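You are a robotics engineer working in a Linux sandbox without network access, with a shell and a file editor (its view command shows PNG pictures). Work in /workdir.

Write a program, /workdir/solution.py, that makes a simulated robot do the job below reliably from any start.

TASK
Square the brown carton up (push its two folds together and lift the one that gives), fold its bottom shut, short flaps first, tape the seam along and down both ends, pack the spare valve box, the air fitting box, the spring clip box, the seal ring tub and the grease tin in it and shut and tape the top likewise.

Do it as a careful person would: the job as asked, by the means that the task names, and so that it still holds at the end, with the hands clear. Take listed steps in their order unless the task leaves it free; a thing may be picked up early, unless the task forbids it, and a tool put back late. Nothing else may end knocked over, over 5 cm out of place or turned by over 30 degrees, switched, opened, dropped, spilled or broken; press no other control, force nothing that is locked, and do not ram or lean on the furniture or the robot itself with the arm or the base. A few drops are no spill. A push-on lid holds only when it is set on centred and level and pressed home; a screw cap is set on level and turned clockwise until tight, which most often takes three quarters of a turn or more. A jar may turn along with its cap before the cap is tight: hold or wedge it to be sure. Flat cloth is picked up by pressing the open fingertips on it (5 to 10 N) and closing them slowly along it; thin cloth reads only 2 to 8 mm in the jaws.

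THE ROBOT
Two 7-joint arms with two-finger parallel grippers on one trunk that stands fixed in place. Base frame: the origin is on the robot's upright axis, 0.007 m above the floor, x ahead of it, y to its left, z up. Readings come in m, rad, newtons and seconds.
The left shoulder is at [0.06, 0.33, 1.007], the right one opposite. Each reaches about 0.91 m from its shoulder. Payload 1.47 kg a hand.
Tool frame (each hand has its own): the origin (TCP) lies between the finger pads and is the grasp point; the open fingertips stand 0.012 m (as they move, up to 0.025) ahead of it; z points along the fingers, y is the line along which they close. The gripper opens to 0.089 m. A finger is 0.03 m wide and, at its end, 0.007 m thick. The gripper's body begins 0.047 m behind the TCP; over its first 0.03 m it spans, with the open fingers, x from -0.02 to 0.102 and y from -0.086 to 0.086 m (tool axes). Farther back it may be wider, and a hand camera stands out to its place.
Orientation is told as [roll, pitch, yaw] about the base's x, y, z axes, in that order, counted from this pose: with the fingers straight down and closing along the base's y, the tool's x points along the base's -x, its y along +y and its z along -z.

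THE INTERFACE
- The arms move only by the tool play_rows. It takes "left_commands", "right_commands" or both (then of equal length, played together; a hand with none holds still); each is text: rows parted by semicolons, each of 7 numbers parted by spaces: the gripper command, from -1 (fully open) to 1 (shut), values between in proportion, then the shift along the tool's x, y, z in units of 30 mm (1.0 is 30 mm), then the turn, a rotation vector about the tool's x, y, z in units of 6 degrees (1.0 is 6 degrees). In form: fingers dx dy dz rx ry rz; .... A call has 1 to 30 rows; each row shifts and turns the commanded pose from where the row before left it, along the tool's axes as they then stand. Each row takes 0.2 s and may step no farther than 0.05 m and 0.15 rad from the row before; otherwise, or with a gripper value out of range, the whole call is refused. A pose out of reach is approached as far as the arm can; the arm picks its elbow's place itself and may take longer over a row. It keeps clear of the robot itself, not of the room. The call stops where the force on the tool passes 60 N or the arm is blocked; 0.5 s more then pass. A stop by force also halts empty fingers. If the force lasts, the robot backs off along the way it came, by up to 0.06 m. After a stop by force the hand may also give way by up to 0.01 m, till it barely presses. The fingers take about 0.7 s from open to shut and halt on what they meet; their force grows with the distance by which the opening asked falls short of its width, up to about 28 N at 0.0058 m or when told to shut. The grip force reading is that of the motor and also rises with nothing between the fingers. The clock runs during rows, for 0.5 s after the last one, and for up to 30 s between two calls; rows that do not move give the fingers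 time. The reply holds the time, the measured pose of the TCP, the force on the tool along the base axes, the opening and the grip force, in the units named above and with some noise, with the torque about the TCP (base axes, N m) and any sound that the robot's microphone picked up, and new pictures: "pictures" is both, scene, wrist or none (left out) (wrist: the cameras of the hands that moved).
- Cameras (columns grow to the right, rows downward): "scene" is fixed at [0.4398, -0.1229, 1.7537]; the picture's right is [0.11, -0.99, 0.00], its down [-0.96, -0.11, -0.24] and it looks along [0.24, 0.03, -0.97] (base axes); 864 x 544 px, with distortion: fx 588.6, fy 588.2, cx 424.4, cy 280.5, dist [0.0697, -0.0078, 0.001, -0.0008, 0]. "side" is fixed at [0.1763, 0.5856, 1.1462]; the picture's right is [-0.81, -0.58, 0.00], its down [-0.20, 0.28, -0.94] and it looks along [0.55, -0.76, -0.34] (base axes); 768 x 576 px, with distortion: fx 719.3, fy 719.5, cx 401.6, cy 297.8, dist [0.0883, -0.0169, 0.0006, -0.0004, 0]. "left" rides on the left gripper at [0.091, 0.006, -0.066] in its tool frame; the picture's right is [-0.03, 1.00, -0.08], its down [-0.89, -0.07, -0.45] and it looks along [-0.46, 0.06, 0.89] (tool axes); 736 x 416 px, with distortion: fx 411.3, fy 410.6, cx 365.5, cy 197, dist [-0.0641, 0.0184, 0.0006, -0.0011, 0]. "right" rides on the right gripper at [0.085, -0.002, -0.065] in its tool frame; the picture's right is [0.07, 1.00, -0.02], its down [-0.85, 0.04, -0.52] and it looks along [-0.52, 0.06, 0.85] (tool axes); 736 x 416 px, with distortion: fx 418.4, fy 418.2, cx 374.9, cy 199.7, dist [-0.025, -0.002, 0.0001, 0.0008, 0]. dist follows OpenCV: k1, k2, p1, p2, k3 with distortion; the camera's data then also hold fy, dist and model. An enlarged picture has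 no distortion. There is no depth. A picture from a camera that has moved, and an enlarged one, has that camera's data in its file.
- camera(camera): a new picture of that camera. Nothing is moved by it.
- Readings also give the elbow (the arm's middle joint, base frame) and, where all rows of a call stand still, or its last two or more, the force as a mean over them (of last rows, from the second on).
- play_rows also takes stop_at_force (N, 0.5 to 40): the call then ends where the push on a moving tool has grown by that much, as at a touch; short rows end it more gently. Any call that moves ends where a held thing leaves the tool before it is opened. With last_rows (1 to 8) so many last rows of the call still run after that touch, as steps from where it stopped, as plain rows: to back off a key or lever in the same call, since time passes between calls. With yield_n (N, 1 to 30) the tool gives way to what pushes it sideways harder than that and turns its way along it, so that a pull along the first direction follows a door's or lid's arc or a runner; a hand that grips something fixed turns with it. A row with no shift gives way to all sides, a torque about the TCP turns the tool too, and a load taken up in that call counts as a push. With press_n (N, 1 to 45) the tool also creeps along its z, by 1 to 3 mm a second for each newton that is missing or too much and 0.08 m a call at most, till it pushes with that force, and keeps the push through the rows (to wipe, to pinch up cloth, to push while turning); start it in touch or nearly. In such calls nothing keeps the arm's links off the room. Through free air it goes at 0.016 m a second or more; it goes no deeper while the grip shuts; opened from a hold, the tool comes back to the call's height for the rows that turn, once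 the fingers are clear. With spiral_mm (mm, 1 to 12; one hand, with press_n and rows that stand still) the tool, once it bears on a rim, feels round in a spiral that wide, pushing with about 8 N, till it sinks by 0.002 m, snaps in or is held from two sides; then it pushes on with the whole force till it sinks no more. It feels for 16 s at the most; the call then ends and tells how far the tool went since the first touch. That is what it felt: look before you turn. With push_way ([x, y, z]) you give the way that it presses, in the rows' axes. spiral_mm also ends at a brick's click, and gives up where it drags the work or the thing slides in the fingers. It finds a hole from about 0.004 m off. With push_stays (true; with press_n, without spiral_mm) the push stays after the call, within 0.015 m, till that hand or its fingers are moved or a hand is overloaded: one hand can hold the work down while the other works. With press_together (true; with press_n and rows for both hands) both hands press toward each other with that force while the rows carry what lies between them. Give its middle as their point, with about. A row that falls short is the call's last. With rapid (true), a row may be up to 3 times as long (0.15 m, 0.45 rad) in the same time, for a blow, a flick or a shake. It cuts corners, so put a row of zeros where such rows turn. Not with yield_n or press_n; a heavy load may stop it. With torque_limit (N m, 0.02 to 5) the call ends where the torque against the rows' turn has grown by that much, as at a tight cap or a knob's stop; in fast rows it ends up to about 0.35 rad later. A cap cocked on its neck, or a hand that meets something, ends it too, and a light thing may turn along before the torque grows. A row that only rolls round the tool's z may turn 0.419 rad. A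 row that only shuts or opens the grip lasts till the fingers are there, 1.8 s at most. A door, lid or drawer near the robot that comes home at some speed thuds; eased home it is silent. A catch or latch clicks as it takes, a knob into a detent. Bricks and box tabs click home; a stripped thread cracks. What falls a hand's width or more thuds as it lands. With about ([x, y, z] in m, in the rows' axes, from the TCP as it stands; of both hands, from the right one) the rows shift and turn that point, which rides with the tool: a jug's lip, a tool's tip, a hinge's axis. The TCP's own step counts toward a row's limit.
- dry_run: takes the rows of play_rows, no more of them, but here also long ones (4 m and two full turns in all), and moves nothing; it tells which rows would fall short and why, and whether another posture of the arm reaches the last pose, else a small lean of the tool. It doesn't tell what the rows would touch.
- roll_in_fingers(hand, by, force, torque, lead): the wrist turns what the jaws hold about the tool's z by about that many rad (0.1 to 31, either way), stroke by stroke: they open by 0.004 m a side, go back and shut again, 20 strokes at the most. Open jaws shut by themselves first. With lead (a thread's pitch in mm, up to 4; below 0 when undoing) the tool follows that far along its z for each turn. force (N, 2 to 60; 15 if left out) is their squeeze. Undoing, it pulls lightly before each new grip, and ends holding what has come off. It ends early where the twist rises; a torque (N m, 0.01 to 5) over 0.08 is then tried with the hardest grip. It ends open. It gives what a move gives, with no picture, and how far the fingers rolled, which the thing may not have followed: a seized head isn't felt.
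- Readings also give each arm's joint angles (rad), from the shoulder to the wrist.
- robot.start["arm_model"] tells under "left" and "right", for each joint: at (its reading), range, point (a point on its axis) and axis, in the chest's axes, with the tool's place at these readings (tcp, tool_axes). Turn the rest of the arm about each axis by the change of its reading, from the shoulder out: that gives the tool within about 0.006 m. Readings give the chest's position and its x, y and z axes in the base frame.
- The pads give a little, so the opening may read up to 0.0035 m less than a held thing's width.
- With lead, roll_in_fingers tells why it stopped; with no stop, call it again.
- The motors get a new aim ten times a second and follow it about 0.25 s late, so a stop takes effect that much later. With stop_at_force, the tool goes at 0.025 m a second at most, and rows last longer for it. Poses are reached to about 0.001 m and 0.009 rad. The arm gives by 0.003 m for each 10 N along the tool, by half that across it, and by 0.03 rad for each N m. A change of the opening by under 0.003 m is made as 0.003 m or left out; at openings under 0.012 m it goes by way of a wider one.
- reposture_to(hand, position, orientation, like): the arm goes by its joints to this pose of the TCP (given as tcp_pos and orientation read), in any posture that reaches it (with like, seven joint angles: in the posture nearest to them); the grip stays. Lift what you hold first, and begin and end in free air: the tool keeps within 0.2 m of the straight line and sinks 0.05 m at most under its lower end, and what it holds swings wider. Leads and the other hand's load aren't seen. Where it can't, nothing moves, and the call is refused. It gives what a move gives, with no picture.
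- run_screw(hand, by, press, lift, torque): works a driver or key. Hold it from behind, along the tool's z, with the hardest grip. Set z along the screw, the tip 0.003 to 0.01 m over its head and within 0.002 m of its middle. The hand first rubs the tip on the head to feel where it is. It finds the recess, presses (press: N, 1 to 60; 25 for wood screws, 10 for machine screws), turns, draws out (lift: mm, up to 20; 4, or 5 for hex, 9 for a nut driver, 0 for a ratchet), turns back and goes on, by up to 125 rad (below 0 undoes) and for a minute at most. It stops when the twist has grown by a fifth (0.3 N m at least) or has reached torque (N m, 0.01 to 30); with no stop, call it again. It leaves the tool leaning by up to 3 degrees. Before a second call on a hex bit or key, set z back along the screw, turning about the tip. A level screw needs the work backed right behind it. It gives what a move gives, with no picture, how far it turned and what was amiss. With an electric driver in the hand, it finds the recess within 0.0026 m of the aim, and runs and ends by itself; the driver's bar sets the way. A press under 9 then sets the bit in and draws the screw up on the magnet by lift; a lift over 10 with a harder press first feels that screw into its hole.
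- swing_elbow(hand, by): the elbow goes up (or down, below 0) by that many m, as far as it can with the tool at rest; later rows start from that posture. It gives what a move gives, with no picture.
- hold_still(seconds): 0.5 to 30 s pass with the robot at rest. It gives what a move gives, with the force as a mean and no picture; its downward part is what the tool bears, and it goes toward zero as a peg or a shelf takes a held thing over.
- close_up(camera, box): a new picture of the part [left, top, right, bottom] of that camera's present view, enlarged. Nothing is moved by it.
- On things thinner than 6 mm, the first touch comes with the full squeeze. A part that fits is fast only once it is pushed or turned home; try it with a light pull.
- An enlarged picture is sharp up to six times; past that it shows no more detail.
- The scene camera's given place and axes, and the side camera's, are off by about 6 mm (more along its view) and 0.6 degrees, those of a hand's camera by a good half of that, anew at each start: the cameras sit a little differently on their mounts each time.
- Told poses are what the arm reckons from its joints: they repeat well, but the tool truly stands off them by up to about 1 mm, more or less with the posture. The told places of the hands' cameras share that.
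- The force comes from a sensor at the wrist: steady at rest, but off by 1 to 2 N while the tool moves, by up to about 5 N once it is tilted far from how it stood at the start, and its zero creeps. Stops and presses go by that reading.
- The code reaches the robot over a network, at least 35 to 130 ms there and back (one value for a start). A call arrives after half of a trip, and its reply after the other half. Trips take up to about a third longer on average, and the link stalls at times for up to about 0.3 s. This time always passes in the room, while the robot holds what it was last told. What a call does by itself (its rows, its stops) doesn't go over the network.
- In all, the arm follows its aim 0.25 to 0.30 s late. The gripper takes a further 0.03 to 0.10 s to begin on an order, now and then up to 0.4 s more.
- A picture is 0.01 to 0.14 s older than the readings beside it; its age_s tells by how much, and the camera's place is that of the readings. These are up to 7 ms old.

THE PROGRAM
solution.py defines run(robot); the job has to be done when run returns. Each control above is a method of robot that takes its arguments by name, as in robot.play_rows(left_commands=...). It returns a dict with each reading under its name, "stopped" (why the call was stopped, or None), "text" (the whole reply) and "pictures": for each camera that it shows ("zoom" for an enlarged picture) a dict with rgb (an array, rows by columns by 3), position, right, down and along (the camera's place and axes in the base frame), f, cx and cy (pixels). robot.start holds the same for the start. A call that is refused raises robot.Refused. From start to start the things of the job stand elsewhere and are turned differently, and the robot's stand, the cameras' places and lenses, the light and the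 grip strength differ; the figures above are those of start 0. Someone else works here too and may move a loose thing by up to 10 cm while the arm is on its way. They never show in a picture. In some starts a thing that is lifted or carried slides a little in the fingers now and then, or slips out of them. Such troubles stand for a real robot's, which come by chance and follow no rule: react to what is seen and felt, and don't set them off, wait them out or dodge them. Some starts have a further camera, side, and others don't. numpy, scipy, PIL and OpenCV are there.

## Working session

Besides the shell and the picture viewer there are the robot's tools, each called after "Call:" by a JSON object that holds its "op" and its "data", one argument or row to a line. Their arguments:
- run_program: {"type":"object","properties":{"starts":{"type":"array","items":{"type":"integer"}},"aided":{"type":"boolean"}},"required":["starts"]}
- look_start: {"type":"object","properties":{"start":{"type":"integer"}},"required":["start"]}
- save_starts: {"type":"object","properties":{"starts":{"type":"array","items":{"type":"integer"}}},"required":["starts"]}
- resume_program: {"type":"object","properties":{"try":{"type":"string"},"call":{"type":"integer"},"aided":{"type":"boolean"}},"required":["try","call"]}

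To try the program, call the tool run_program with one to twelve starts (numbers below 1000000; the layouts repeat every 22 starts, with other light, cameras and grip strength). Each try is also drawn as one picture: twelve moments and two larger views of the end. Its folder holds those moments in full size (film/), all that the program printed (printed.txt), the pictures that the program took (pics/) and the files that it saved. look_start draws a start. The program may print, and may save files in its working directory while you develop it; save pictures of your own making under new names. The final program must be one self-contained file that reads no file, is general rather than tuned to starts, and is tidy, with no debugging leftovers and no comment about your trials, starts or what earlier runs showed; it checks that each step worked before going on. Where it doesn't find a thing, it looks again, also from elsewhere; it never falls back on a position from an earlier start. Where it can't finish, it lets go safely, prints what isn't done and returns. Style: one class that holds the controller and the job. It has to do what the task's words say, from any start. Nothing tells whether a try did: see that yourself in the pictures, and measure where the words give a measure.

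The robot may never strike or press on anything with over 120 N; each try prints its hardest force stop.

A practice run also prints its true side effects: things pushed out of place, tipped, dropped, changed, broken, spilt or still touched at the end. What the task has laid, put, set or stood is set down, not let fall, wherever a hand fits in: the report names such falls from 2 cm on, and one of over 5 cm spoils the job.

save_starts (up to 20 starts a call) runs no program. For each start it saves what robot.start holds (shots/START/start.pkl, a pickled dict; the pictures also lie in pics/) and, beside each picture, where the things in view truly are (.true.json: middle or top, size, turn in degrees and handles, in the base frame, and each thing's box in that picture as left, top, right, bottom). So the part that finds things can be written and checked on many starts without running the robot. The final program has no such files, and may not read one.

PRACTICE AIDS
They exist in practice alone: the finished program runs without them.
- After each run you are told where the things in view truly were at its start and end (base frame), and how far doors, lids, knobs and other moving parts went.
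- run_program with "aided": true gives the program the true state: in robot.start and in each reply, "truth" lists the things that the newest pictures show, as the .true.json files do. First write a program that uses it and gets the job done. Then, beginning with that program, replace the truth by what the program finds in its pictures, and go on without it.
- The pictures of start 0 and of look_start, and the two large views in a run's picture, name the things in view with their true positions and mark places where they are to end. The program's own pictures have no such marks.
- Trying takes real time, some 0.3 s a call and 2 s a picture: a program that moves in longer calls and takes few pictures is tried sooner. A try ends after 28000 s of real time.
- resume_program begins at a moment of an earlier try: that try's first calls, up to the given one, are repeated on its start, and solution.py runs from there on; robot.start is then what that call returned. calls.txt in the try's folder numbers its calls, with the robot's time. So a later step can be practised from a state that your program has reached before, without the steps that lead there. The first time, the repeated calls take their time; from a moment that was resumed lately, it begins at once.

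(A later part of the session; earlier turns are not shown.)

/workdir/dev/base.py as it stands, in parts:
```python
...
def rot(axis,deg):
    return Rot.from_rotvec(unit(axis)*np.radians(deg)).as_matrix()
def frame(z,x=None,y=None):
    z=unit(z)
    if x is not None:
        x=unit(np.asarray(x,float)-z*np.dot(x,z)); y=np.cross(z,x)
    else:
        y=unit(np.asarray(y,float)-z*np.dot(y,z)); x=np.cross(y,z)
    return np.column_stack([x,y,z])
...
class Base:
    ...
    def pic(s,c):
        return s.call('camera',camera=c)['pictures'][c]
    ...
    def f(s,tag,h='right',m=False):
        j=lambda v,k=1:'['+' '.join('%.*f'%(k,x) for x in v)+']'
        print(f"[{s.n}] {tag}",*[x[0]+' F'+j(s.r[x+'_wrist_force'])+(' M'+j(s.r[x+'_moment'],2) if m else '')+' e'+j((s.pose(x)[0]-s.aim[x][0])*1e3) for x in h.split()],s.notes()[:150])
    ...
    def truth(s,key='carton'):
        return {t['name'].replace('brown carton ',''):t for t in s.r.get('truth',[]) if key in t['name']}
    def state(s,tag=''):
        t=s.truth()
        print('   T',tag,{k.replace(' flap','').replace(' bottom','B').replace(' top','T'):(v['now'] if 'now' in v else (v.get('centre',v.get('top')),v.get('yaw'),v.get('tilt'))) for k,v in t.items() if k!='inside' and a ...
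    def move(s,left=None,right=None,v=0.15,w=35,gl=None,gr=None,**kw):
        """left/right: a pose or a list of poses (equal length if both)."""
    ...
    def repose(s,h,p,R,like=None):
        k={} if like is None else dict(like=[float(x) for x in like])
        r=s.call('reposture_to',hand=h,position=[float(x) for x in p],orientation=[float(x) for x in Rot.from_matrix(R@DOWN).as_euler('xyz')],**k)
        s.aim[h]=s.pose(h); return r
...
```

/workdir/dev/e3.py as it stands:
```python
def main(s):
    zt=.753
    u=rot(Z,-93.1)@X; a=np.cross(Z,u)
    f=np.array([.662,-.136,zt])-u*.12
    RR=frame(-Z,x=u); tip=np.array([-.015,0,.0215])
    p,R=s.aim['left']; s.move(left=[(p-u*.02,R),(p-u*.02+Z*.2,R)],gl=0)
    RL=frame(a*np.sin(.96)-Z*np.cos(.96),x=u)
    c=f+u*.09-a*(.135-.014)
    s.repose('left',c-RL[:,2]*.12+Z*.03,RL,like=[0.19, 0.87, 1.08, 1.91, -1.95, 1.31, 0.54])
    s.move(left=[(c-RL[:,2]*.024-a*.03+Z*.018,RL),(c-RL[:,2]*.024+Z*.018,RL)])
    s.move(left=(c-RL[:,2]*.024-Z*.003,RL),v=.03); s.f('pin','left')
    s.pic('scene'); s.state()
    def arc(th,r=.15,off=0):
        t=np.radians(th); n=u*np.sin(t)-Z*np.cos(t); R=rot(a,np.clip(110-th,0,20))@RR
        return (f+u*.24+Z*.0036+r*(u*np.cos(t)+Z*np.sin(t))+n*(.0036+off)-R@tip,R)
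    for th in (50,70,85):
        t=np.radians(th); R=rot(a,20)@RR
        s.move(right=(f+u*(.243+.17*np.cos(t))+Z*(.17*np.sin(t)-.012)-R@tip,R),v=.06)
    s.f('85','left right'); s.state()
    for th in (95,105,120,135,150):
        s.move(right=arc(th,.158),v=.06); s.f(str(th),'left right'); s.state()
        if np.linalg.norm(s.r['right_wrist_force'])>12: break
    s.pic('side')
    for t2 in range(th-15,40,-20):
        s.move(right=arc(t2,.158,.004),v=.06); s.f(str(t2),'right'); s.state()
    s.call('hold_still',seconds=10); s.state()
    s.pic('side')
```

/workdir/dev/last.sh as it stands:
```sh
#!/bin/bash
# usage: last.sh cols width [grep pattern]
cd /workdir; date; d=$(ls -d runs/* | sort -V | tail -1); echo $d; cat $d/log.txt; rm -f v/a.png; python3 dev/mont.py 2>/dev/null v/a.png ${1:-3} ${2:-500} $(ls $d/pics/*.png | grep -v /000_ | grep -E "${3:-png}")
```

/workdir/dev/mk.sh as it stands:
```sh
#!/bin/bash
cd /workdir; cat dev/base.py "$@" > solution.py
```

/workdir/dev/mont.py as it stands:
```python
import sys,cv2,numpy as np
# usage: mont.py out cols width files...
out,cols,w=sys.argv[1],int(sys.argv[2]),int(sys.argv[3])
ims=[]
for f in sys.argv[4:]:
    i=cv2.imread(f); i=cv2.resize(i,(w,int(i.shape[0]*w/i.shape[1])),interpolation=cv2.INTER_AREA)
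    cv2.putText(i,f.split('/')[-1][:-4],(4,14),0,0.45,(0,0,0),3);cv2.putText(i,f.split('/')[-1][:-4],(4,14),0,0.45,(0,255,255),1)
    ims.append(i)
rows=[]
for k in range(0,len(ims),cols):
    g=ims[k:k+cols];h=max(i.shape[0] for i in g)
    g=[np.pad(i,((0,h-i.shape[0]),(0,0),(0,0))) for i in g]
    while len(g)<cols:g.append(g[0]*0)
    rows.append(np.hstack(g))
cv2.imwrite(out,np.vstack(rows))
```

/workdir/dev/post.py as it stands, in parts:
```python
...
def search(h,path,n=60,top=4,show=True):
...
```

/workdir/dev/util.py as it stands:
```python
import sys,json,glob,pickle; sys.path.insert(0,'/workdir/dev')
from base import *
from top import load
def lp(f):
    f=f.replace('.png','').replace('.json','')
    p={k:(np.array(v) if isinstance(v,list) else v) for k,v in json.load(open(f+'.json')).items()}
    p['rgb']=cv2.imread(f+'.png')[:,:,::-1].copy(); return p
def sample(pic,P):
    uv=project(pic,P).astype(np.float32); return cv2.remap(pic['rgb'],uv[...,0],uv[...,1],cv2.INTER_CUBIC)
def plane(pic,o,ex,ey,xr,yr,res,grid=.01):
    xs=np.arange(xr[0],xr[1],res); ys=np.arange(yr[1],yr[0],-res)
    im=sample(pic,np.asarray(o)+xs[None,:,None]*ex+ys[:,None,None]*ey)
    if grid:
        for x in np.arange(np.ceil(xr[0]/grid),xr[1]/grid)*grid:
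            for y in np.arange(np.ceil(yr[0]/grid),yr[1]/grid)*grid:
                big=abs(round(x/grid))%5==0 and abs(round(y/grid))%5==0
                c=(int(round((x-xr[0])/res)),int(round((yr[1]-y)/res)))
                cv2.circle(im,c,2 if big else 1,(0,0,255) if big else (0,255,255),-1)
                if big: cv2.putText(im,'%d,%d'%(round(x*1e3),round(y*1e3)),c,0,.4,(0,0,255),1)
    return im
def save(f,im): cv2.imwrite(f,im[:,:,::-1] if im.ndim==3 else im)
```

```bash
cd /workdir && dev/last.sh 3 500 side
```

```text
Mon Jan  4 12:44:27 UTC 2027
runs/014_start0
[5] pin l F[-4.6 5.1 20.7] e[0.9 -2.4 12.4] 
   T  {'brown carton': ([0.664, -0.138, 0.755], -93.0, 0), 'right wall': 28.5, 'back wall': 151.5, 'left wall': 28.5}
[9] 85 l F[-4.4 4.6 20.8] e[1.0 -2.5 12.4] r F[0.3 0.1 -0.9] e[-0.7 -1.4 -0.8] 
   T  {'brown carton': ([0.664, -0.138, 0.755], -93.0, 0), 'back wall': 151.5, 'right wall': 28.5, 'left wall': 28.5}
[10] 95 l F[-4.0 3.9 20.2] e[1.0 -2.5 12.4] r F[0.2 -0.1 -0.7] e[0.0 -1.4 0.2] 
   T  {'brown carton': ([0.664, -0.138, 0.755], -93.0, 0), 'back wall': 151.5, 'left wall': 28.5, 'right wall': 28.5}
[11] 105 l F[-4.6 4.5 21.1] e[1.0 -2.5 12.4] r F[0.2 0.2 -0.3] e[-0.4 -0.4 -0.2] 
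   T  {'brown carton': ([0.664, -0.138, 0.755], -93.0, 0), 'back wall': 151.5, 'left wall': 28.5, 'right wall': 28.5}
[12] 120 l F[-4.0 3.9 20.5] e[1.0 -2.5 12.4] r F[0.0 -0.1 0.0] e[-0.2 -0.9 -0.0] 
   T  {'brown carton': ([0.664, -0.138, 0.755], -93.0, 0), 'back wall': 151.5, 'left wall': 28.5, 'right wall': 28.5}
[13] 135 l F[-4.0 4.1 20.4] e[1.1 -2.6 12.4] r F[0.1 0.0 -0.2] e[-0.3 -1.0 -0.2] 
   T  {'brown carton': ([0.664, -0.138, 0.755], -93.0, 0), 'left wall': 28.5, 'back wall': 151.5, 'right wall': 28.5}
[14] 150 l F[-4.1 4.4 20.6] e[1.1 -2.6 12.4] r F[0.3 0.1 0.0] e[-0.8 -1.3 -0.0] 
   T  {'brown carton': ([0.664, -0.138, 0.755], -93.0, 0), 'left wall': 28.5, 'back wall': 151.5, 'right wall': 28.5}
[16] 135 r F[0.0 0.2 0.0] e[-1.0 -1.4 -0.2] 
   T  {'brown carton': ([0.664, -0.138, 0.755], -93.0, 0), 'left wall': 28.5, 'back wall': 151.5, 'right wall': 28.5}
[17] 115 r F[0.2 0.2 0.0] e[-0.6 -1.5 -0.1] 
   T  {'brown carton': ([0.664, -0.138, 0.755], -93.0, 0), 'back wall': 151.5, 'left wall': 28.5, 'right wall': 28.5}
[18] 95 r F[0.5 0.1 -0.7] e[-0.5 -0.9 0.3] 
   T  {'brown carton': ([0.664, -0.138, 0.755], -93.0, 0), 'back wall': 151.5, 'left wall': 28.5, 'right wall': 28.5}
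[19] 75 r F[0.3 0.3 -1.0] e[-0.4 -1.2 -0.2] 
   T  {'brown carton': ([0.664, -0.138, 0.755], -93.0, 0), 'back wall': 151.5, 'right wall': 28.5, 'left wall': 28.5}
[20] 55 r F[0.4 -0.2 -1.0] e[-0.1 -1.3 -0.1] 
   T  {'brown carton': ([0.664, -0.138, 0.755], -93.0, 0), 'back wall': 151.5, 'right wall': 28.5, 'left wall': 28.5}
   T  {'brown carton': ([0.664, -0.138, 0.755], -93.0, 0), 'back wall': 151.5, 'right wall': 28.5, 'left wall': 28.5}
```

View /workdir/v/a.png

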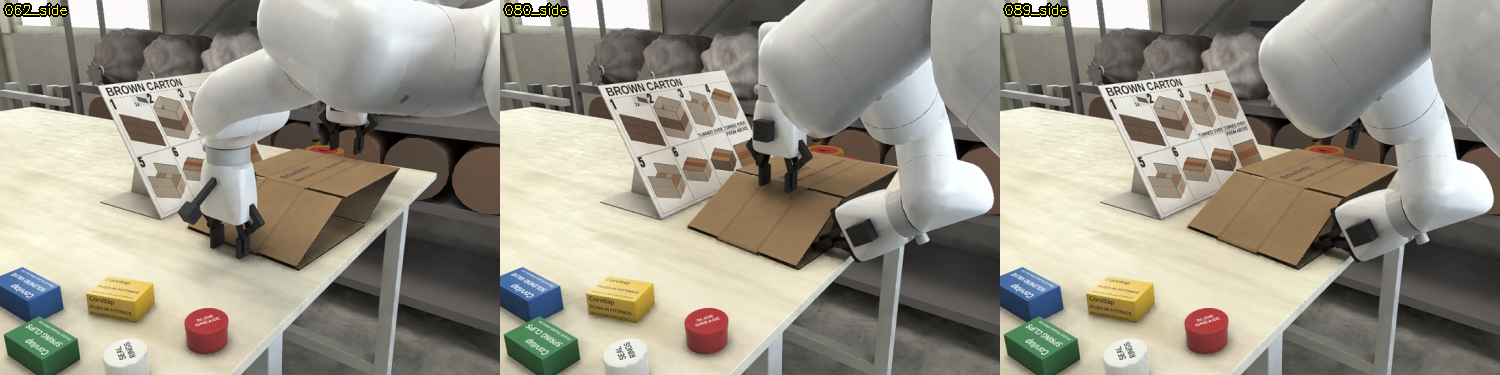

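```bash
cd /workdir && python3 - <<'E'
s=open('dev/e3.py').read()
s=s.replace("    for th in (50,70,85):","    R=rot(a,20)@RR; s.move(right=[(f+u*.42+Z*.11-R@tip,R),(f+u*.41+Z*.065-R@tip,R)])\n    for th in (30,50,70,85):")
open('dev/e3.py','w').write(s)
E
dev/mk.sh dev/e3.py
```

```text
(no output)
```

Call:
{"op": "resume_program", "data": {
  "try": "runs/013_start0",
  "call": 46,
  "aided": true
}}

```text
start 0: the program ran to its end; ended at 129 s after 24 calls; force stops 0; side effects: none; picture: runs/015_start0/film.png
truly, at the start (base frame, m): brown carton middle [0.663, -0.14, 0.755], turned -93.0 degrees; spare valve box middle [0.867, 0.066, 0.772], turned 9.0 degrees; brown carton inside top [0.618, -0.138, 0.841], turned -93.0 degrees; air fitting box middle [0.684, 0.23, 0.77], turned -161.0 degrees; spring clip box middle [0.73, 0.094, 0.768], turned 33.0 degrees; seal ring tub middle [0.617, 0.053, 0.773], turned -44.0 degrees; grease tin middle [0.535, 0.214, 0.769], turned -116.0 degrees; brown carton back bottom flap middle [0.56, -0.305, 0.764], turned to 0.0 degrees (shut 90.0, open 0.0); brown carton front bottom flap middle [0.569, -0.135, 0.755], turned to 0.0 degrees (shut 90.0, open 0.0); brown carton right bottom flap middle [0.562, -0.34, 0.758], turned to -0.0 degrees (shut 90.0, open 0.0); brown carton left bottom flap middle [0.575, -0.1, 0.761], turned to 0.0 degrees (shut 90.0, open 0.0); brown carton back wall middle [0.654, -0.31, 0.764], turned to 178.0 degrees (shut 90.0, open 0.0); brown carton left wall middle [0.664, -0.105, 0.761], turned to 2.0 degrees (shut 90.0, open 0.0); brown carton back top flap middle [0.747, -0.315, 0.764], turned to 0.0 degrees (shut 90.0, open 0.0)
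truly, at the end (base frame, m): brown carton middle [0.675, -0.113, 0.755], turned -86.0 degrees; spare valve box middle [0.8, 0.3, 0.772], turned 0.0 degrees; air fitting box middle [0.684, 0.23, 0.77], turned -161.0 degrees; spring clip box middle [0.68, 0.35, 0.768], turned 0.0 degrees; seal ring tub middle [0.561, 0.32, 0.773], turned -24.0 degrees; grease tin middle [0.535, 0.214, 0.769], turned -116.0 degrees; brown carton front bottom flap middle [0.582, -0.12, 0.755], turned to -0.0 degrees (shut 90.0, open 0.0); brown carton left bottom flap middle [0.577, -0.007, 0.841], turned to 0.0 degrees (shut 90.0, open 0.0); brown carton right bottom flap middle [0.596, -0.25, 0.841], turned to -0.0 degrees (shut 90.0, open 0.0); brown carton right wall middle [0.685, -0.243, 0.841], turned to 84.0 degrees (shut 90.0, open 0.0); brown carton back bottom flap middle [0.583, -0.138, 0.927], turned to 0.0 degrees (shut 90.0, open 0.0); brown carton left wall middle [0.666, 0.0, 0.841], turned to 84.0 degrees (shut 90.0, open 0.0); brown carton right top flap middle [0.775, -0.236, 0.841], turned to -0.0 degrees (shut 90.0, open 0.0); brown carton back wall middle [0.677, -0.131, 0.927], turned to 96.0 degrees (shut 90.0, open 0.0); brown carton front top flap middle [0.769, -0.106, 0.755], turned to 0.1 degrees (shut 90.0, open 0.0); red tape gun middle [0.744, -0.55, 0.782], turned -21.0 degrees
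truly, parts that move: brown carton back bottom flap turns from 90 (shut) to 0 (open) degrees: 0 at the start, 0 to 0 on the way, 0 at the end; brown carton front bottom flap turns from 90 (shut) to 0 (open) degrees: 0 at the start, 0 to 0.1 on the way, -0 at the end; brown carton right bottom flap turns from 90 (shut) to 0 (open) degrees: -0 at the start, -0 to -0 on the way, -0 at the end; brown carton left bottom flap turns from 90 (shut) to 0 (open) degrees: 0 at the start, 0 to 0 on the way, 0 at the end; brown carton back wall turns from 90 (shut) to 0 (open) degrees: 178 at the start, 45 to 178 on the way, 96 at the end; brown carton left wall turns from 90 (shut) to 0 (open) degrees: 2 at the start, 2 to 108.1 on the way, 84 at the end; brown carton back top flap turns from 90 (shut) to 0 (open) degrees: 0 at the start, 0 to 0 on the way, 0 at the end; brown carton right wall turns from 90 (shut) to 0 (open) degrees: 29 at the start, 28.5 to 135 on the way, 84 at the end
```

```bash
cd /workdir && dev/last.sh 3 500 side
```

```text
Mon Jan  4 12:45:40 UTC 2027
runs/015_start0
[5] pin l F[-4.5 5.7 21.0] e[1.0 -1.6 12.6] 
   T  {'brown carton': ([0.663, -0.137, 0.755], -93.0, 0), 'right wall': 28.5, 'back wall': 151.5, 'left wall': 28.5}
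[11] 85 l F[-4.2 4.7 20.6] e[1.2 -1.7 12.6] r F[0.3 -1.2 -1.2] e[0.1 -1.2 0.6] 
   T  {'brown carton': ([0.663, -0.137, 0.755], -93.0, 0), 'right wall': 84.9, 'back wall': 95.1, 'left wall': 84.9}
[12] 95 l F[-4.4 4.8 20.9] e[1.2 -1.8 12.6] r F[0.6 -0.8 0.1] e[-0.5 -1.2 0.0] 
   T  {'brown carton': ([0.663, -0.137, 0.755], -93.0, 0), 'right wall': 95.1, 'back wall': 84.9, 'left wall': 95.1}
[13] 105 l F[-3.9 4.1 20.5] e[1.3 -1.8 12.6] r F[-0.4 -1.1 -0.6] e[-1.2 -1.2 0.1] 
   T  {'brown carton': ([0.663, -0.137, 0.755], -93.0, 0), 'right wall': 105.1, 'back wall': 74.9, 'left wall': 105.1}
[14] 120 l F[-4.3 4.7 20.8] e[1.3 -1.8 12.6] r F[-0.1 -0.4 0.1] e[-1.3 -0.8 -0.8] 
   T  {'brown carton': ([0.664, -0.137, 0.755], -93.0, 0), 'right wall': 120.3, 'back wall': 59.7}
[15] 135 l F[-4.2 4.5 20.7] e[1.3 -1.8 12.6] r F[-0.6 -1.9 0.5] e[-0.8 -1.0 0.3] 
   T  {'brown carton': ([0.664, -0.137, 0.755], -93.0, 0), 'right wall': 135.0, 'back wall': 45.0}
[16] 150 l F[4.0 4.0 18.0] e[7.9 0.9 12.3] r F[3.8 -12.2 21.9] e[9.5 -10.2 19.2] 
   T  {'brown carton': ([0.676, -0.115, 0.755], -85.0, 0), 'right wall': 135.0, 'back wall': 45.0}
[18] 135 r F[0.6 0.0 0.1] e[0.0 0.0 0.0] stopped in row 4 (right hand): the held thing left the tool; the commanded pose is now the measured one
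   T  {'brown carton': ([0.675, -0.114, 0.755], -85.0, 0), 'right wall': 132.2, 'back wall': 47.8}
[19] 115 r F[0.2 -0.5 -0.4] e[-0.6 1.0 -0.2] 
   T  {'brown carton': ([0.675, -0.113, 0.755], -86.0, 0), 'right wall': 108.1, 'back wall': 71.9, 'left wall': 108.1}
[20] 95 r F[0.3 0.1 -0.8] e[-0.7 0.4 0.1] 
   T  {'brown carton': ([0.675, -0.113, 0.755], -86.0, 0), 'right wall': 87.7, 'back wall': 92.3, 'left wall': 87.7}
[21] 75 r F[0.1 -0.3 -1.4] e[-0.3 0.6 -0.6] 
   T  {'brown carton': ([0.675, -0.113, 0.755], -86.0, 0), 'right wall': 84.0, 'left wall': 84.0, 'back wall': 96.0}
[22] 55 r F[0.5 0.1 -1.0] e[-1.1 0.2 -1.2] 
   T  {'brown carton': ([0.675, -0.113, 0.755], -86.0, 0), 'right wall': 84.0, 'left wall': 84.0, 'back wall': 96.0}
   T  {'brown carton': ([0.675, -0.113, 0.755], -86.0, 0), 'right wall': 84.0, 'left wall': 84.0, 'back wall': 96.0}
```

View /workdir/v/a.png

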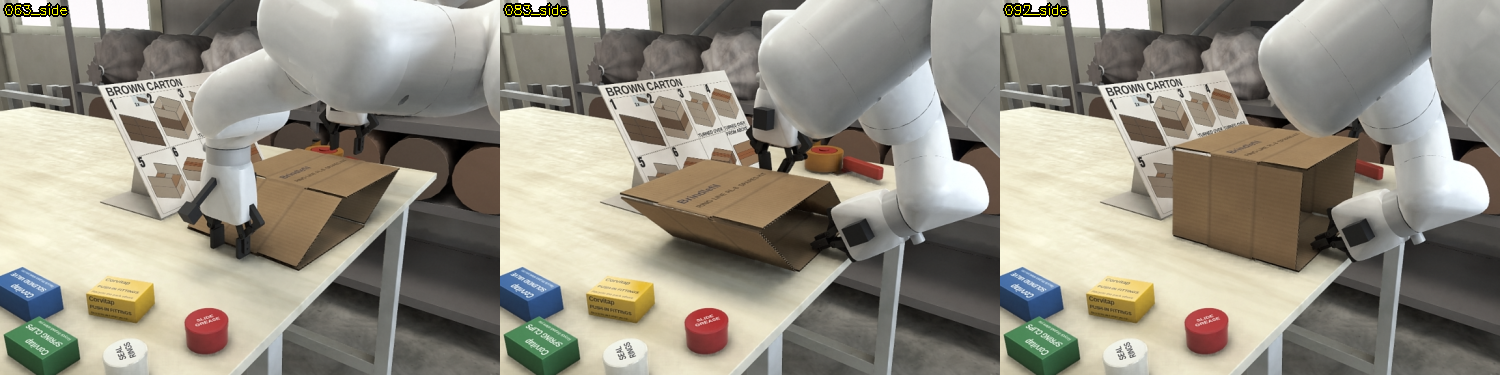

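```bash
cd /workdir
cat > dev/lib.py <<'E'
TIP=.024
def tipat(p,R,k=0.): return (np.asarray(p)-R[:,2]*(TIP+k),R)
def side_tools(u,beta=25,gam=15):
    a=np.cross(Z,u); d=rot(u,-gam)@a; x=np.cross(u,d)
    b=np.radians(beta)
    return frame(u*np.cos(b)+d*np.sin(b),x=x),frame(-u*np.cos(b)+d*np.sin(b),x=x)
def squeeze(c,u,half,Q=np.eye(3),**k):
    RL,RR=side_tools(u,**k)
    return tipat(c-Q@u*half,Q@RL),tipat(c+Q@u*half,Q@RR)
def two(s,ways,**k):
    return s.move(left=[w[0] for w in ways],right=[w[1] for w in ways],**k)
def turn_over(s,c,u,half,c1,yaw=0,lift=.19,zt=.753):
    c=np.array(c); c1=np.array(c1); half+=.003
    two(s,[squeeze(c+Z*.1,u,half+.04),squeeze(c,u,half+.03)],gl=0,gr=0)
    two(s,[squeeze(c,u,half-.007)],v=.05); s.f('squeezed','left right')
    h=half-.007; up=lambda p:np.array([p[0],p[1],zt+lift])
    Q=lambda k:rot(Z,yaw*k)@rot(u,-90*k)
    two(s,[squeeze(up(c),u,h)]+[squeeze(up(c+(c1-c)*k),u,h,Q(k)) for k in (.25,.5,.75,1)]+[squeeze(c1+Z*.01,u,h,Q(1))]); s.f('turned','left right')
    two(s,[squeeze(c1-Z*.001,u,h,Q(1))],v=.03); s.f('down','left right')
    two(s,[squeeze(c1,u,half+.03,Q(1))],v=.06)
    two(s,[squeeze(c1,u,half+.04,Q(1))])
E
cat > dev/k3.py <<'E'
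import sys; sys.path.insert(0,'dev')
from post import *
exec(open('dev/lib.py').read())
u=rot(Z,-86)@X; c=np.array([.676,-.122,.841]); c1=np.array([.62,-.1,.889])
W=[squeeze(c+Z*.1,u,.17),squeeze(c,u,.12),squeeze(c+Z*.1,u,.12),squeeze(c1+Z*.05,u,.12,rot(u,-90)),squeeze(c1,u,.12,rot(u,-90)),squeeze(c1,u,.16,rot(u,-90))]
for i,h in enumerate(('left','right')): search(h,[w[i] for w in W],top=2)
for t in (20,40):
  for i,h in enumerate(('left','right')):
    sg=1-2*i; R=rot(X,-sg*t)@frame(-Z,x=Y*sg)
    R2=rot(X,-sg*t)@frame(-Z,x=X)
    for Q in (R,R2): search(h,[tipat(c1+[0,sg*.14,.125],Q),tipat(c1+[0,sg*.07,.0],Q)],top=1)
E
python3 dev/k3.py
```

```text
left 21
  sc 0.55 marg 0.65 step 0.13 ez 1.19 wz 0.94 ey 0.24 [0.45, 0.46, -0.33, 2.03, 2.11, 1.19, -2.25] -> [0.3, 0.6, -0.3, 1.8, 1.4, 1.4, -0.4]
  sc 0.55 marg 0.66 step 0.13 ez 1.19 wz 0.94 ey 0.23 [0.48, 0.46, -0.36, 2.03, 2.11, 1.2, -2.25] -> [0.4, 0.6, -0.4, 1.8, 1.4, 1.4, -0.4]
right 21
  sc 0.52 marg 0.82 step 0.11 ez 1.14 wz 0.93 ey 0.29 [0.16, 0.8, -0.72, 1.69, 1.83, 1.86, -2.08] -> [0.1, 1.0, -0.7, 1.3, 1.4, 2.0, -0.5]
  sc 0.52 marg 0.83 step 0.10 ez 1.14 wz 0.93 ey 0.29 [0.2, 0.82, -0.77, 1.69, 1.86, 1.89, -2.07] -> [0.2, 1.0, -0.8, 1.3, 1.4, 2.0, -0.5]
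left 24
  sc 0.57 marg 1.09 step 0.04 ez 1.22 wz 1.13 ey 0.27 [0.12, 0.43, 0.31, 1.35, 0.21, 1.24, 1.91] -> [0.2, 0.6, 0.3, 1.5, 0.2, 0.9, 2.0]
left 28
  sc 0.56 marg 1.40 step 0.04 ez 1.22 wz 1.14 ey 0.24 [0.35, 0.42, 0.01, 1.35, 0.34, 1.27, 0.27] -> [0.4, 0.6, 0.0, 1.5, 0.4, 1.0, 0.3]
right 22
  sc 0.58 marg 1.42 step 0.05 ez 1.26 wz 1.15 ey 0.30 [0.11, 0.29, -0.13, 1.51, 0.39, 1.36, 1.47] -> [0.2, 0.4, -0.1, 1.7, 0.4, 1.0, 1.5]
right 26
  sc 0.57 marg 1.42 step 0.05 ez 1.26 wz 1.15 ey 0.29 [0.21, 0.3, -0.25, 1.51, 0.43, 1.38, -0.12] -> [0.3, 0.4, -0.2, 1.7, 0.5, 1.0, -0.1]
left 19
  sc 0.57 marg 1.52 step 0.04 ez 1.23 wz 1.10 ey 0.26 [0.25, 0.35, -0.01, 1.56, 0.75, 1.16, 1.52] -> [0.3, 0.5, 0.1, 1.6, 0.8, 0.9, 1.4]
left 28
  sc 0.56 marg 1.52 step 0.04 ez 1.23 wz 1.10 ey 0.25 [0.35, 0.35, -0.13, 1.55, 0.79, 1.19, -0.07] -> [0.4, 0.5, -0.1, 1.6, 0.9, 0.9, -0.2]
right 20
  sc 0.56 marg 1.40 step 0.04 ez 1.25 wz 1.12 ey 0.30 [0.16, 0.34, -0.36, 1.55, 0.81, 1.48, 1.21] -> [0.3, 0.4, -0.3, 1.8, 0.9, 1.2, 1.1]
right 26
  sc 0.58 marg 1.39 step 0.04 ez 1.25 wz 1.12 ey 0.31 [0.04, 0.33, -0.22, 1.56, 0.76, 1.45, -0.34] -> [0.1, 0.4, -0.2, 1.8, 0.9, 1.1, -0.4]
```

```bash
cd /workdir && cat >> dev/lib.py <<'E'
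def touch(p,n,R,tip=.022,rho=.005):
    m=-R.T@n
    return (np.asarray(p)-R@(np.array([np.clip(m[0]*4,-1,1)*(.015-rho),0,tip-rho])+rho*m),R)
def flap(hinge,out,ph,r,t,off=0):
    f=np.radians(ph); n=out*np.cos(f)+Z*np.sin(f); e=Z*np.cos(f)-out*np.sin(f)
    R=rot(np.cross(Z,out),t)@frame(-Z,x=out)
    return touch(hinge+e*r+n*(.0036+off),n,R)
E
cat > dev/e4.py <<'E'
def main(s):
    zt=.753
    p,R=s.aim['left']; s.move(left=[(p+Z*.01,R),(p+Z*.02-X*.06,R),(p+[-.07,.25,.15],R)])
    p,R=s.aim['right']; s.move(right=(p+[0,-.05,.08],R))
    u=rot(Z,-86)@X; c=np.array([.676,-.122,.841]); c1=np.array([.62,-.1,zt+.1355])
    w=squeeze(c+Z*.12,u,.19)
    s.repose('left',*w[0],like=[0.45, 0.46, -0.33, 2.03, 2.11, 1.19, -2.25])
    s.repose('right',*w[1],like=[0.16, 0.8, -0.72, 1.69, 1.83, 1.86, -2.08])
    turn_over(s,c,u,.1236,c1,yaw=-4)
    s.pic('scene'); s.pic('side'); s.state(); print({k:v.get('centre') for k,v in s.truth().items()})
    H=c1+Z*.0505
    fl=lambda ph,r=.065,t=None,off=0:[flap(H+o*.12,o,ph,r,np.interp(ph,[0,90,135],[25,15,5]),off) for o in (Y,-Y)]
    two(s,[squeeze(c1+Z*.1,-Y,.2,rot(Y,90))])
    w=fl(0,.07,off=.06)
    s.repose('left',*w[0],like=[0.12, 0.43, 0.31, 1.35, 0.21, 1.24, 1.91])
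    s.repose('right',*w[1],like=[0.11, 0.29, -0.13, 1.51, 0.39, 1.36, 1.47])
    two(s,[fl(0,off=.01)],gl=.05,gr=.05); s.f('0','left right')
    for ph in (15,30,45,60,75,90,105,120,130):
        two(s,[fl(ph)],v=.06); s.f(str(ph),'left right'); s.state()
    s.pic('side')
    two(s,[fl(ph,off=.005) for ph in (115,100,85,70,55)],v=.06); s.state(); s.pic('side')
E
dev/mk.sh dev/lib.py dev/e4.py; tail -2 runs/015_start0/calls.txt
```

```text
69 128.8 s hold_still
70 128.9 s camera
```

Call:
{"op": "resume_program", "data": {
  "try": "runs/015_start0",
  "call": 70,
  "aided": true
}}

```text
start 0: the program ran to its end; ended at 177 s after 29 calls; force stops 0; side effects: none; picture: runs/016_start0/film.png
truly, at the start (base frame, m): brown carton middle [0.663, -0.14, 0.755], turned -93.0 degrees; spare valve box middle [0.867, 0.066, 0.772], turned 9.0 degrees; brown carton inside top [0.618, -0.138, 0.841], turned -93.0 degrees; air fitting box middle [0.684, 0.23, 0.77], turned -161.0 degrees; spring clip box middle [0.73, 0.094, 0.768], turned 33.0 degrees; seal ring tub middle [0.617, 0.053, 0.773], turned -44.0 degrees; grease tin middle [0.535, 0.214, 0.769], turned -116.0 degrees; brown carton back bottom flap middle [0.56, -0.305, 0.764], turned to 0.0 degrees (shut 90.0, open 0.0); brown carton front bottom flap middle [0.569, -0.135, 0.755], turned to 0.0 degrees (shut 90.0, open 0.0); brown carton right bottom flap middle [0.562, -0.34, 0.758], turned to -0.0 degrees (shut 90.0, open 0.0); brown carton left bottom flap middle [0.575, -0.1, 0.761], turned to 0.0 degrees (shut 90.0, open 0.0); brown carton back wall middle [0.654, -0.31, 0.764], turned to 178.0 degrees (shut 90.0, open 0.0); brown carton left wall middle [0.664, -0.105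, 0.761], turned to 2.0 degrees (shut 90.0, open 0.0); brown carton back top flap middle [0.747, -0.315, 0.764], turned to 0.0 degrees (shut 90.0, open 0.0)
truly, at the end (base frame, m): brown carton middle [0.534, -0.099, 0.889], turned -90.0 degrees; spare valve box middle [0.8, 0.3, 0.772], turned 0.0 degrees; brown carton inside top [0.621, -0.1, 0.934], turned -90.0 degrees; air fitting box middle [0.684, 0.23, 0.77], turned -161.0 degrees; spring clip box middle [0.68, 0.35, 0.768], turned 0.0 degrees; seal ring tub middle [0.561, 0.32, 0.773], turned -24.0 degrees; grease tin middle [0.535, 0.214, 0.769], turned -116.0 degrees; brown carton left bottom flap middle [0.621, -0.017, 0.954], turned to 64.8 degrees (shut 90.0, open 0.0); brown carton right bottom flap middle [0.621, -0.182, 0.954], turned to 65.4 degrees (shut 90.0, open 0.0); brown carton right wall middle [0.621, -0.222, 0.889], turned to 89.9 degrees (shut 90.0, open 0.0); brown carton left wall middle [0.622, 0.022, 0.889], turned to 89.9 degrees (shut 90.0, open 0.0); brown carton front bottom flap middle [0.534, -0.099, 0.983], turned to 0.0 degrees (shut 90.0, open 0.0); brown carton back bottom flap middle [0.708, -0.1, 0.983], turned to 0.0 degrees (shut 90.0, open 0.0); brown carton back wall middle [0.708, -0.1, 0.889], turned to 90.1 degrees (shut 90.0, open 0.0); brown carton left top flap middle [0.622, 0.022, 0.799], turned to 0.0 degrees (shut 90.0, open 0.0); brown carton front top flap middle [0.535, -0.099, 0.795], turned to 0.6 degrees (shut 90.0, open 0.0)
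truly, parts that move: brown carton back bottom flap turns from 90 (shut) to 0 (open) degrees: 0 at the start, 0 to 0 on the way, 0 at the end; brown carton front bottom flap turns from 90 (shut) to 0 (open) degrees: 0 at the start, 0 to 0.1 on the way, 0 at the end; brown carton right bottom flap turns from 90 (shut) to 0 (open) degrees: -0 at the start, -0 to 126.6 on the way, 65.4 at the end; brown carton left bottom flap turns from 90 (shut) to 0 (open) degrees: 0 at the start, 0 to 126.4 on the way, 64.8 at the end; brown carton back wall turns from 90 (shut) to 0 (open) degrees: 178 at the start, 45 to 178 on the way, 90.1 at the end; brown carton left wall turns from 90 (shut) to 0 (open) degrees: 2 at the start, 2 to 108.1 on the way, 89.9 at the end; brown carton back top flap turns from 90 (shut) to 0 (open) degrees: 0 at the start, 0 to 0 on the way, 0 at the end; brown carton right wall turns from 90 (shut) to 0 (open) degrees: 29 at the start, 28.5 to 135 on the way, 89.9 at the end
```

```bash
cd /workdir && dev/last.sh 4 450 side
```

```text
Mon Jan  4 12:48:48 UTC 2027
runs/016_start0
[7] squeezed l F[-1.0 5.0 1.5] e[2.3 6.2 -0.0] r F[2.0 -6.1 -2.8] e[-0.5 -5.2 0.9] 
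[8] turned l F[0.4 5.4 -0.1] e[2.5 5.4 -0.5] r F[1.0 -6.9 -2.8] e[0.3 -5.4 0.4] 
[9] down l F[-0.5 6.9 2.2] e[2.4 6.0 0.5] r F[0.6 -6.9 1.2] e[0.7 -4.7 3.2] 
   T  {'brown carton': ([0.534, -0.1, 0.889], -90.0, 90), 'left wall': 89.9, 'right wall': 89.9, 'back wall': 90.1}
{'brown carton': [0.534, -0.1, 0.889], 'inside': None, 'left wall': [0.621, 0.022, 0.889], 'right wall': [0.62, -0.222, 0.889], 'left bottom flap': [0.621, 0.022, 0.979], 'right bottom flap': [0.62, -0.222, 0.979], 'left top flap': [0.621, 0.022, 0.799], 'right top flap': [0.62, -0.222, 0.799], 'back wall': [0.707, -0.101, 0.889], 'back bottom flap': [0.707, -0.101, 0.983], 'front bottom flap': [0.534, -0.1, 0.983]}
[17] 0 l F[-0.1 -0.3 0.1] e[-0.2 0.8 0.0] r F[0.5 0.1 -1.0] e[-0.6 0.0 -0.3] 
[18] 15 l F[-0.2 3.8 -0.2] e[0.8 3.1 -1.2] r F[1.0 -4.7 -2.2] e[0.4 -2.9 -1.2] 
   T  {'brown carton': ([0.535, -0.1, 0.89], -90.0, 90), 'rightB': 14.0, 'leftB': 14.2, 'right wall': 90.2, 'left wall': 90.2, 'back wall': 89.8}
[19] 30 l F[0.1 4.1 0.2] e[0.6 2.5 -0.2] r F[0.1 -4.9 -1.0] e[-0.1 -3.4 -0.7] 
   T  {'brown carton': ([0.534, -0.099, 0.889], -90.0, 90), 'rightB': 28.3, 'leftB': 29.1, 'right wall': 90.2, 'left wall': 90.3, 'back wall': 89.8}
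[20] 45 l F[-0.3 3.5 1.5] e[0.5 1.8 0.6] r F[0.9 -3.4 -0.1] e[0.1 -2.3 0.4] 
   T  {'brown carton': ([0.534, -0.099, 0.889], -90.0, 90), 'rightB': 43.2, 'leftB': 43.4, 'right wall': 90.1, 'left wall': 90.1, 'back wall': 89.9}
[21] 60 l F[-0.6 2.5 2.1] e[0.4 1.1 1.9] r F[0.4 -3.3 0.5] e[0.3 -1.9 0.5] 
   T  {'brown carton': ([0.535, -0.099, 0.889], -90.0, 90), 'rightB': 57.7, 'leftB': 57.5, 'right wall': 90.2, 'left wall': 90.2, 'back wall': 89.8}
[22] 75 l F[0.0 1.2 2.5] e[-0.5 -0.0 1.2] r F[0.9 -2.0 1.4] e[0.3 -0.9 1.3] 
   T  {'brown carton': ([0.535, -0.099, 0.889], -90.0, 90), 'rightB': 71.3, 'leftB': 71.7, 'right wall': 90.0, 'left wall': 90.0, 'back wall': 90.0}
[23] 90 l F[-0.3 1.0 3.3] e[-0.7 -0.1 2.2] r F[0.6 -1.7 1.6] e[-0.3 -0.1 0.7] 
   T  {'brown carton': ([0.534, -0.099, 0.889], -90.0, 90), 'rightB': 86.5, 'leftB': 85.5, 'right wall': 89.9, 'left wall': 89.9, 'back wall': 90.1}
[24] 105 l F[-0.5 0.4 3.6] e[-0.8 -0.5 2.3] r F[0.0 -1.3 2.4] e[-0.2 0.6 0.0] 
   T  {'brown carton': ([0.534, -0.099, 0.889], -90.0, 90), 'rightB': 102.1, 'leftB': 100.2, 'right wall': 89.9, 'left wall': 89.9, 'back wall': 90.1}
[25] 120 l F[1.3 -0.3 3.3] e[-0.6 -0.9 2.2] r F[0.3 -0.1 2.6] e[-0.4 1.2 1.8] 
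   T  {'brown carton': ([0.534, -0.099, 0.889], -90.0, 90), 'leftB': 115.4, 'rightB': 115.8, 'right wall': 89.9, 'left wall': 89.9, 'back wall': 90.1}
[26] 130 l F[0.1 -2.1 2.8] e[-1.0 -1.4 1.1] r F[0.5 1.0 1.8] e[-0.5 1.3 0.3] 
   T  {'brown carton': ([0.534, -0.099, 0.889], -90.0, 90), 'rightB': 126.4, 'leftB': 125.8, 'right wall': 89.9, 'left wall': 89.9, 'back wall': 90.1}
   T  {'brown carton': ([0.534, -0.099, 0.889], -90.0, 90), 'leftB': 64.8, 'rightB': 65.4, 'right wall': 89.9, 'left wall': 89.9, 'back wall': 90.1}
```

View /workdir/v/a.png

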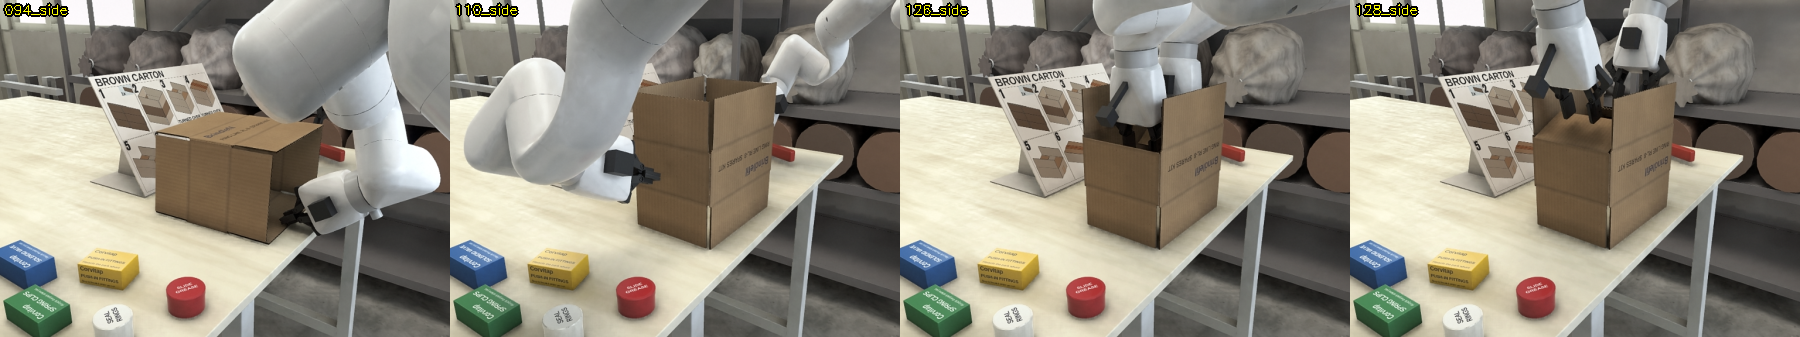

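```bash
cd /workdir
ls -t v | head -40; ls runs/008_start0/pics | head -40; tail -2 runs/016_start0/calls.txt
```

```text
a.png
sc18.png
sc12.png
sc6.png
sc0.png
000_left.json
000_left.png
000_right.json
000_right.png
000_scene.json
000_scene.png
000_side.json
000_side.png
009_right.json
009_right.png
021_zoom.json
021_zoom.png
031_zoom.json
031_zoom.png
037_zoom.json
037_zoom.png
041_zoom.json
041_zoom.png
048_zoom.json
048_zoom.png
98 176.5 s play_rows
99 176.5 s camera
```

```bash
cd /workdir && ls runs/00[3-7]_start0/pics | grep png | tr '\n' ' '; python3 dev/mont.py v/a.png 3 600 runs/008_start0/pics/0{09_right,21_zoom,31_zoom,37_zoom,41_zoom,48_zoom}.png; cat runs/008_start0/log.txt | cut -c1-200
```

```text
000_left.png 000_right.png 000_scene.png 000_side.png 001_zoom.png 002_zoom.png 003_zoom.png 004_zoom.png 000_left.png 000_right.png 000_scene.png 000_side.png 002_right.png 003_side.png 005_right.png 006_zoom.png 009_right.png 010_zoom.png 012_right.png 013_zoom.png 016_right.png 017_zoom.png 020_right.png 021_zoom.png 023_right.png 024_zoom.png 026_right.png 027_zoom.png 000_left.png 000_right.png 000_scene.png 000_side.png 002_right.png 005_right.png 008_right.png 015_zoom.png 016_side.png 018_zoom.png 019_zoom.png 022_zoom.png 023_zoom.png 026_zoom.png 027_zoom.png 000_left.png 000_right.png 000_scene.png 000_side.png 005_right.png 007_right.png 011_right.png 022_zoom.png 031_zoom.png 032_left.png 038_zoom.png 039_left.png 044_zoom.png 050_zoom.png 052_zoom.png 054_zoom.png 000_left.png 000_right.png 000_scene.png 000_side.png [5] 12.3  r p [ 0.6354 -0.2986  1.0939] err [-0.2  1.4 -1.1] 0.6 F [ 1.1 -0.1 -6.7] M [0.44 0.09 0.14] o 0.022  [-0.6, 0.2, 0.3, 2.0, 1.5, 1.3, -0.2]
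[6] 14.6  r p [ 0.6072 -0.2596  1.0142] err [ 0.1  0.4 -0.8] 0.6 F [ 0.9 -0.3 -6.4] M [0.36 0.15 0.09] o 0.022  [-0.5, 0.3, 0.3, 1.9, 1.1, 1.3, 0.7]
{'red tape gun': {'name': 'red tape gun', 'centre': [0.64, -0.256, 0.977], 'size': [0.307, 0.125, 0.058], 'yaw': 10.0, 'tilt': 93, 'foot_top_z': [0.81, 1.143], 'handles': [[0.591, -0.262, 1.058]]}}
[11] 23.5  l p [ 0.6012 -0.0402  0.7886] err [0. 0. 0.] 0.0 F [-0.5  0.1  2.3] M [0.12 0.02 0.04] o 0.0 stopped in row 10 (left hand): the force on the tool changed by as much as was asked; the comman
stopped in row 10 (left hand): the force on the tool changed by as much as was asked; the commanded pose now lies on the row's line, as far along as the tool got
[12] 24.5  r p [ 0.6065 -0.2597  0.9718] err [-0.6  0.3 -1.2] 0.5 F [ 1.   0.1 -6.4] M [0.32 0.16 0.11] o 0.022  [-0.5, 0.3, 0.3, 1.9, 1.1, 1.3, 0.6]
[13] dz0.004 right F[1.0 -0.3 -6.5] M[0.36 0.15 0.12]  
[14] dz0.002 right F[0.8 -0.2 -4.5] M[0.33 0.07 0.08]  
[15] dz0 right F[-0.1 -0.2 0.3] M[0.34 0.06 0.08]  
[16] dz-0.002 right F[0.0 -0.3 3.1] M[0.36 -0.05 0.09]  
[18] dy0.003 right F[1.9 0.1 1.1] M[0.36 -0.3 0.11]  
[19] dy0.006 right F[1.6 0.1 1.2] M[0.39 -0.27 0.12]  
[20] dy0.01 right F[1.8 0.4 0.6] M[0.36 -0.28 0.11]  
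[21] dy0.02 right F[1.7 0.0 1.1] M[0.36 -0.27 0.12]  
[22] dy0.04 right F[2.3 -0.3 1.4] M[0.34 -0.41 0.1]  
[23] dy0.06 right F[1.8 0.3 1.7] M[0.35 -0.34 0.1]  
[24] dy0.08 right F[1.6 -0.1 1.9] M[0.31 -0.33 0.09]  
[26] up0.005 right F[0.8 0.0 -6.2] M[0.35 0.14 0.08]  
[27] up0.01 right F[0.8 0.1 -6.4] M[0.33 0.15 0.08]  
[28] up0.02 right F[1.0 -0.2 -6.5] M[0.36 0.16 0.12]  
[29] up0.04 right F[0.9 -0.2 -6.9] M[0.42 0.14 0.11]  
[31] dn0.01 right F[0.9 -0.2 -6.5] M[0.37 0.15 0.11]  
[32] dn0.02 right F[0.9 0.0 -6.4] M[0.33 0.14 0.1]  
[33] dn0.03 right F[1.0 -0.3 -6.4] M[0.36 0.16 0.11]  
[35] al100 right F[1.1 0.0 -5.8] M[0.24 0.09 0.1]  
[36] al120 right F[0.8 0.3 -5.4] M[0.17 -0.03 0.09]  
[37] al130 right F[1.1 -0.4 -5.3] M[0.19 -0.07 0.09]  
[38] al140 right F[0.6 0.3 -5.5] M[0.18 -0.12 0.1]  
Traceback (most recent call last):
  File "solution.py", line 150, in run
    try: main(s)
         ~~~~^^^
  File "solution.py", line 187, in main
    s.move(right=gun(c+[0,0,max(0,al-120)*.001],gunframe(d,al)),v=.04); s.f('al%g'%al)
    ~~~~~~^^^^^^^^^^^^^^^^^^^^^^^^^^^^^^^^^^^^^^^^^^^^^^^^^^^^^^^^^^^^
RuntimeError: ['left_joint angles: [-0.257, 0.958, 0.892, 2.014, 0.171, -0.187, -1.134]', 'right_joint angles: [-0.412, 1.459, 0.93, 0.431, 0.197, 1.967, 2.194]', 'right hand out of reach, approached 
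```

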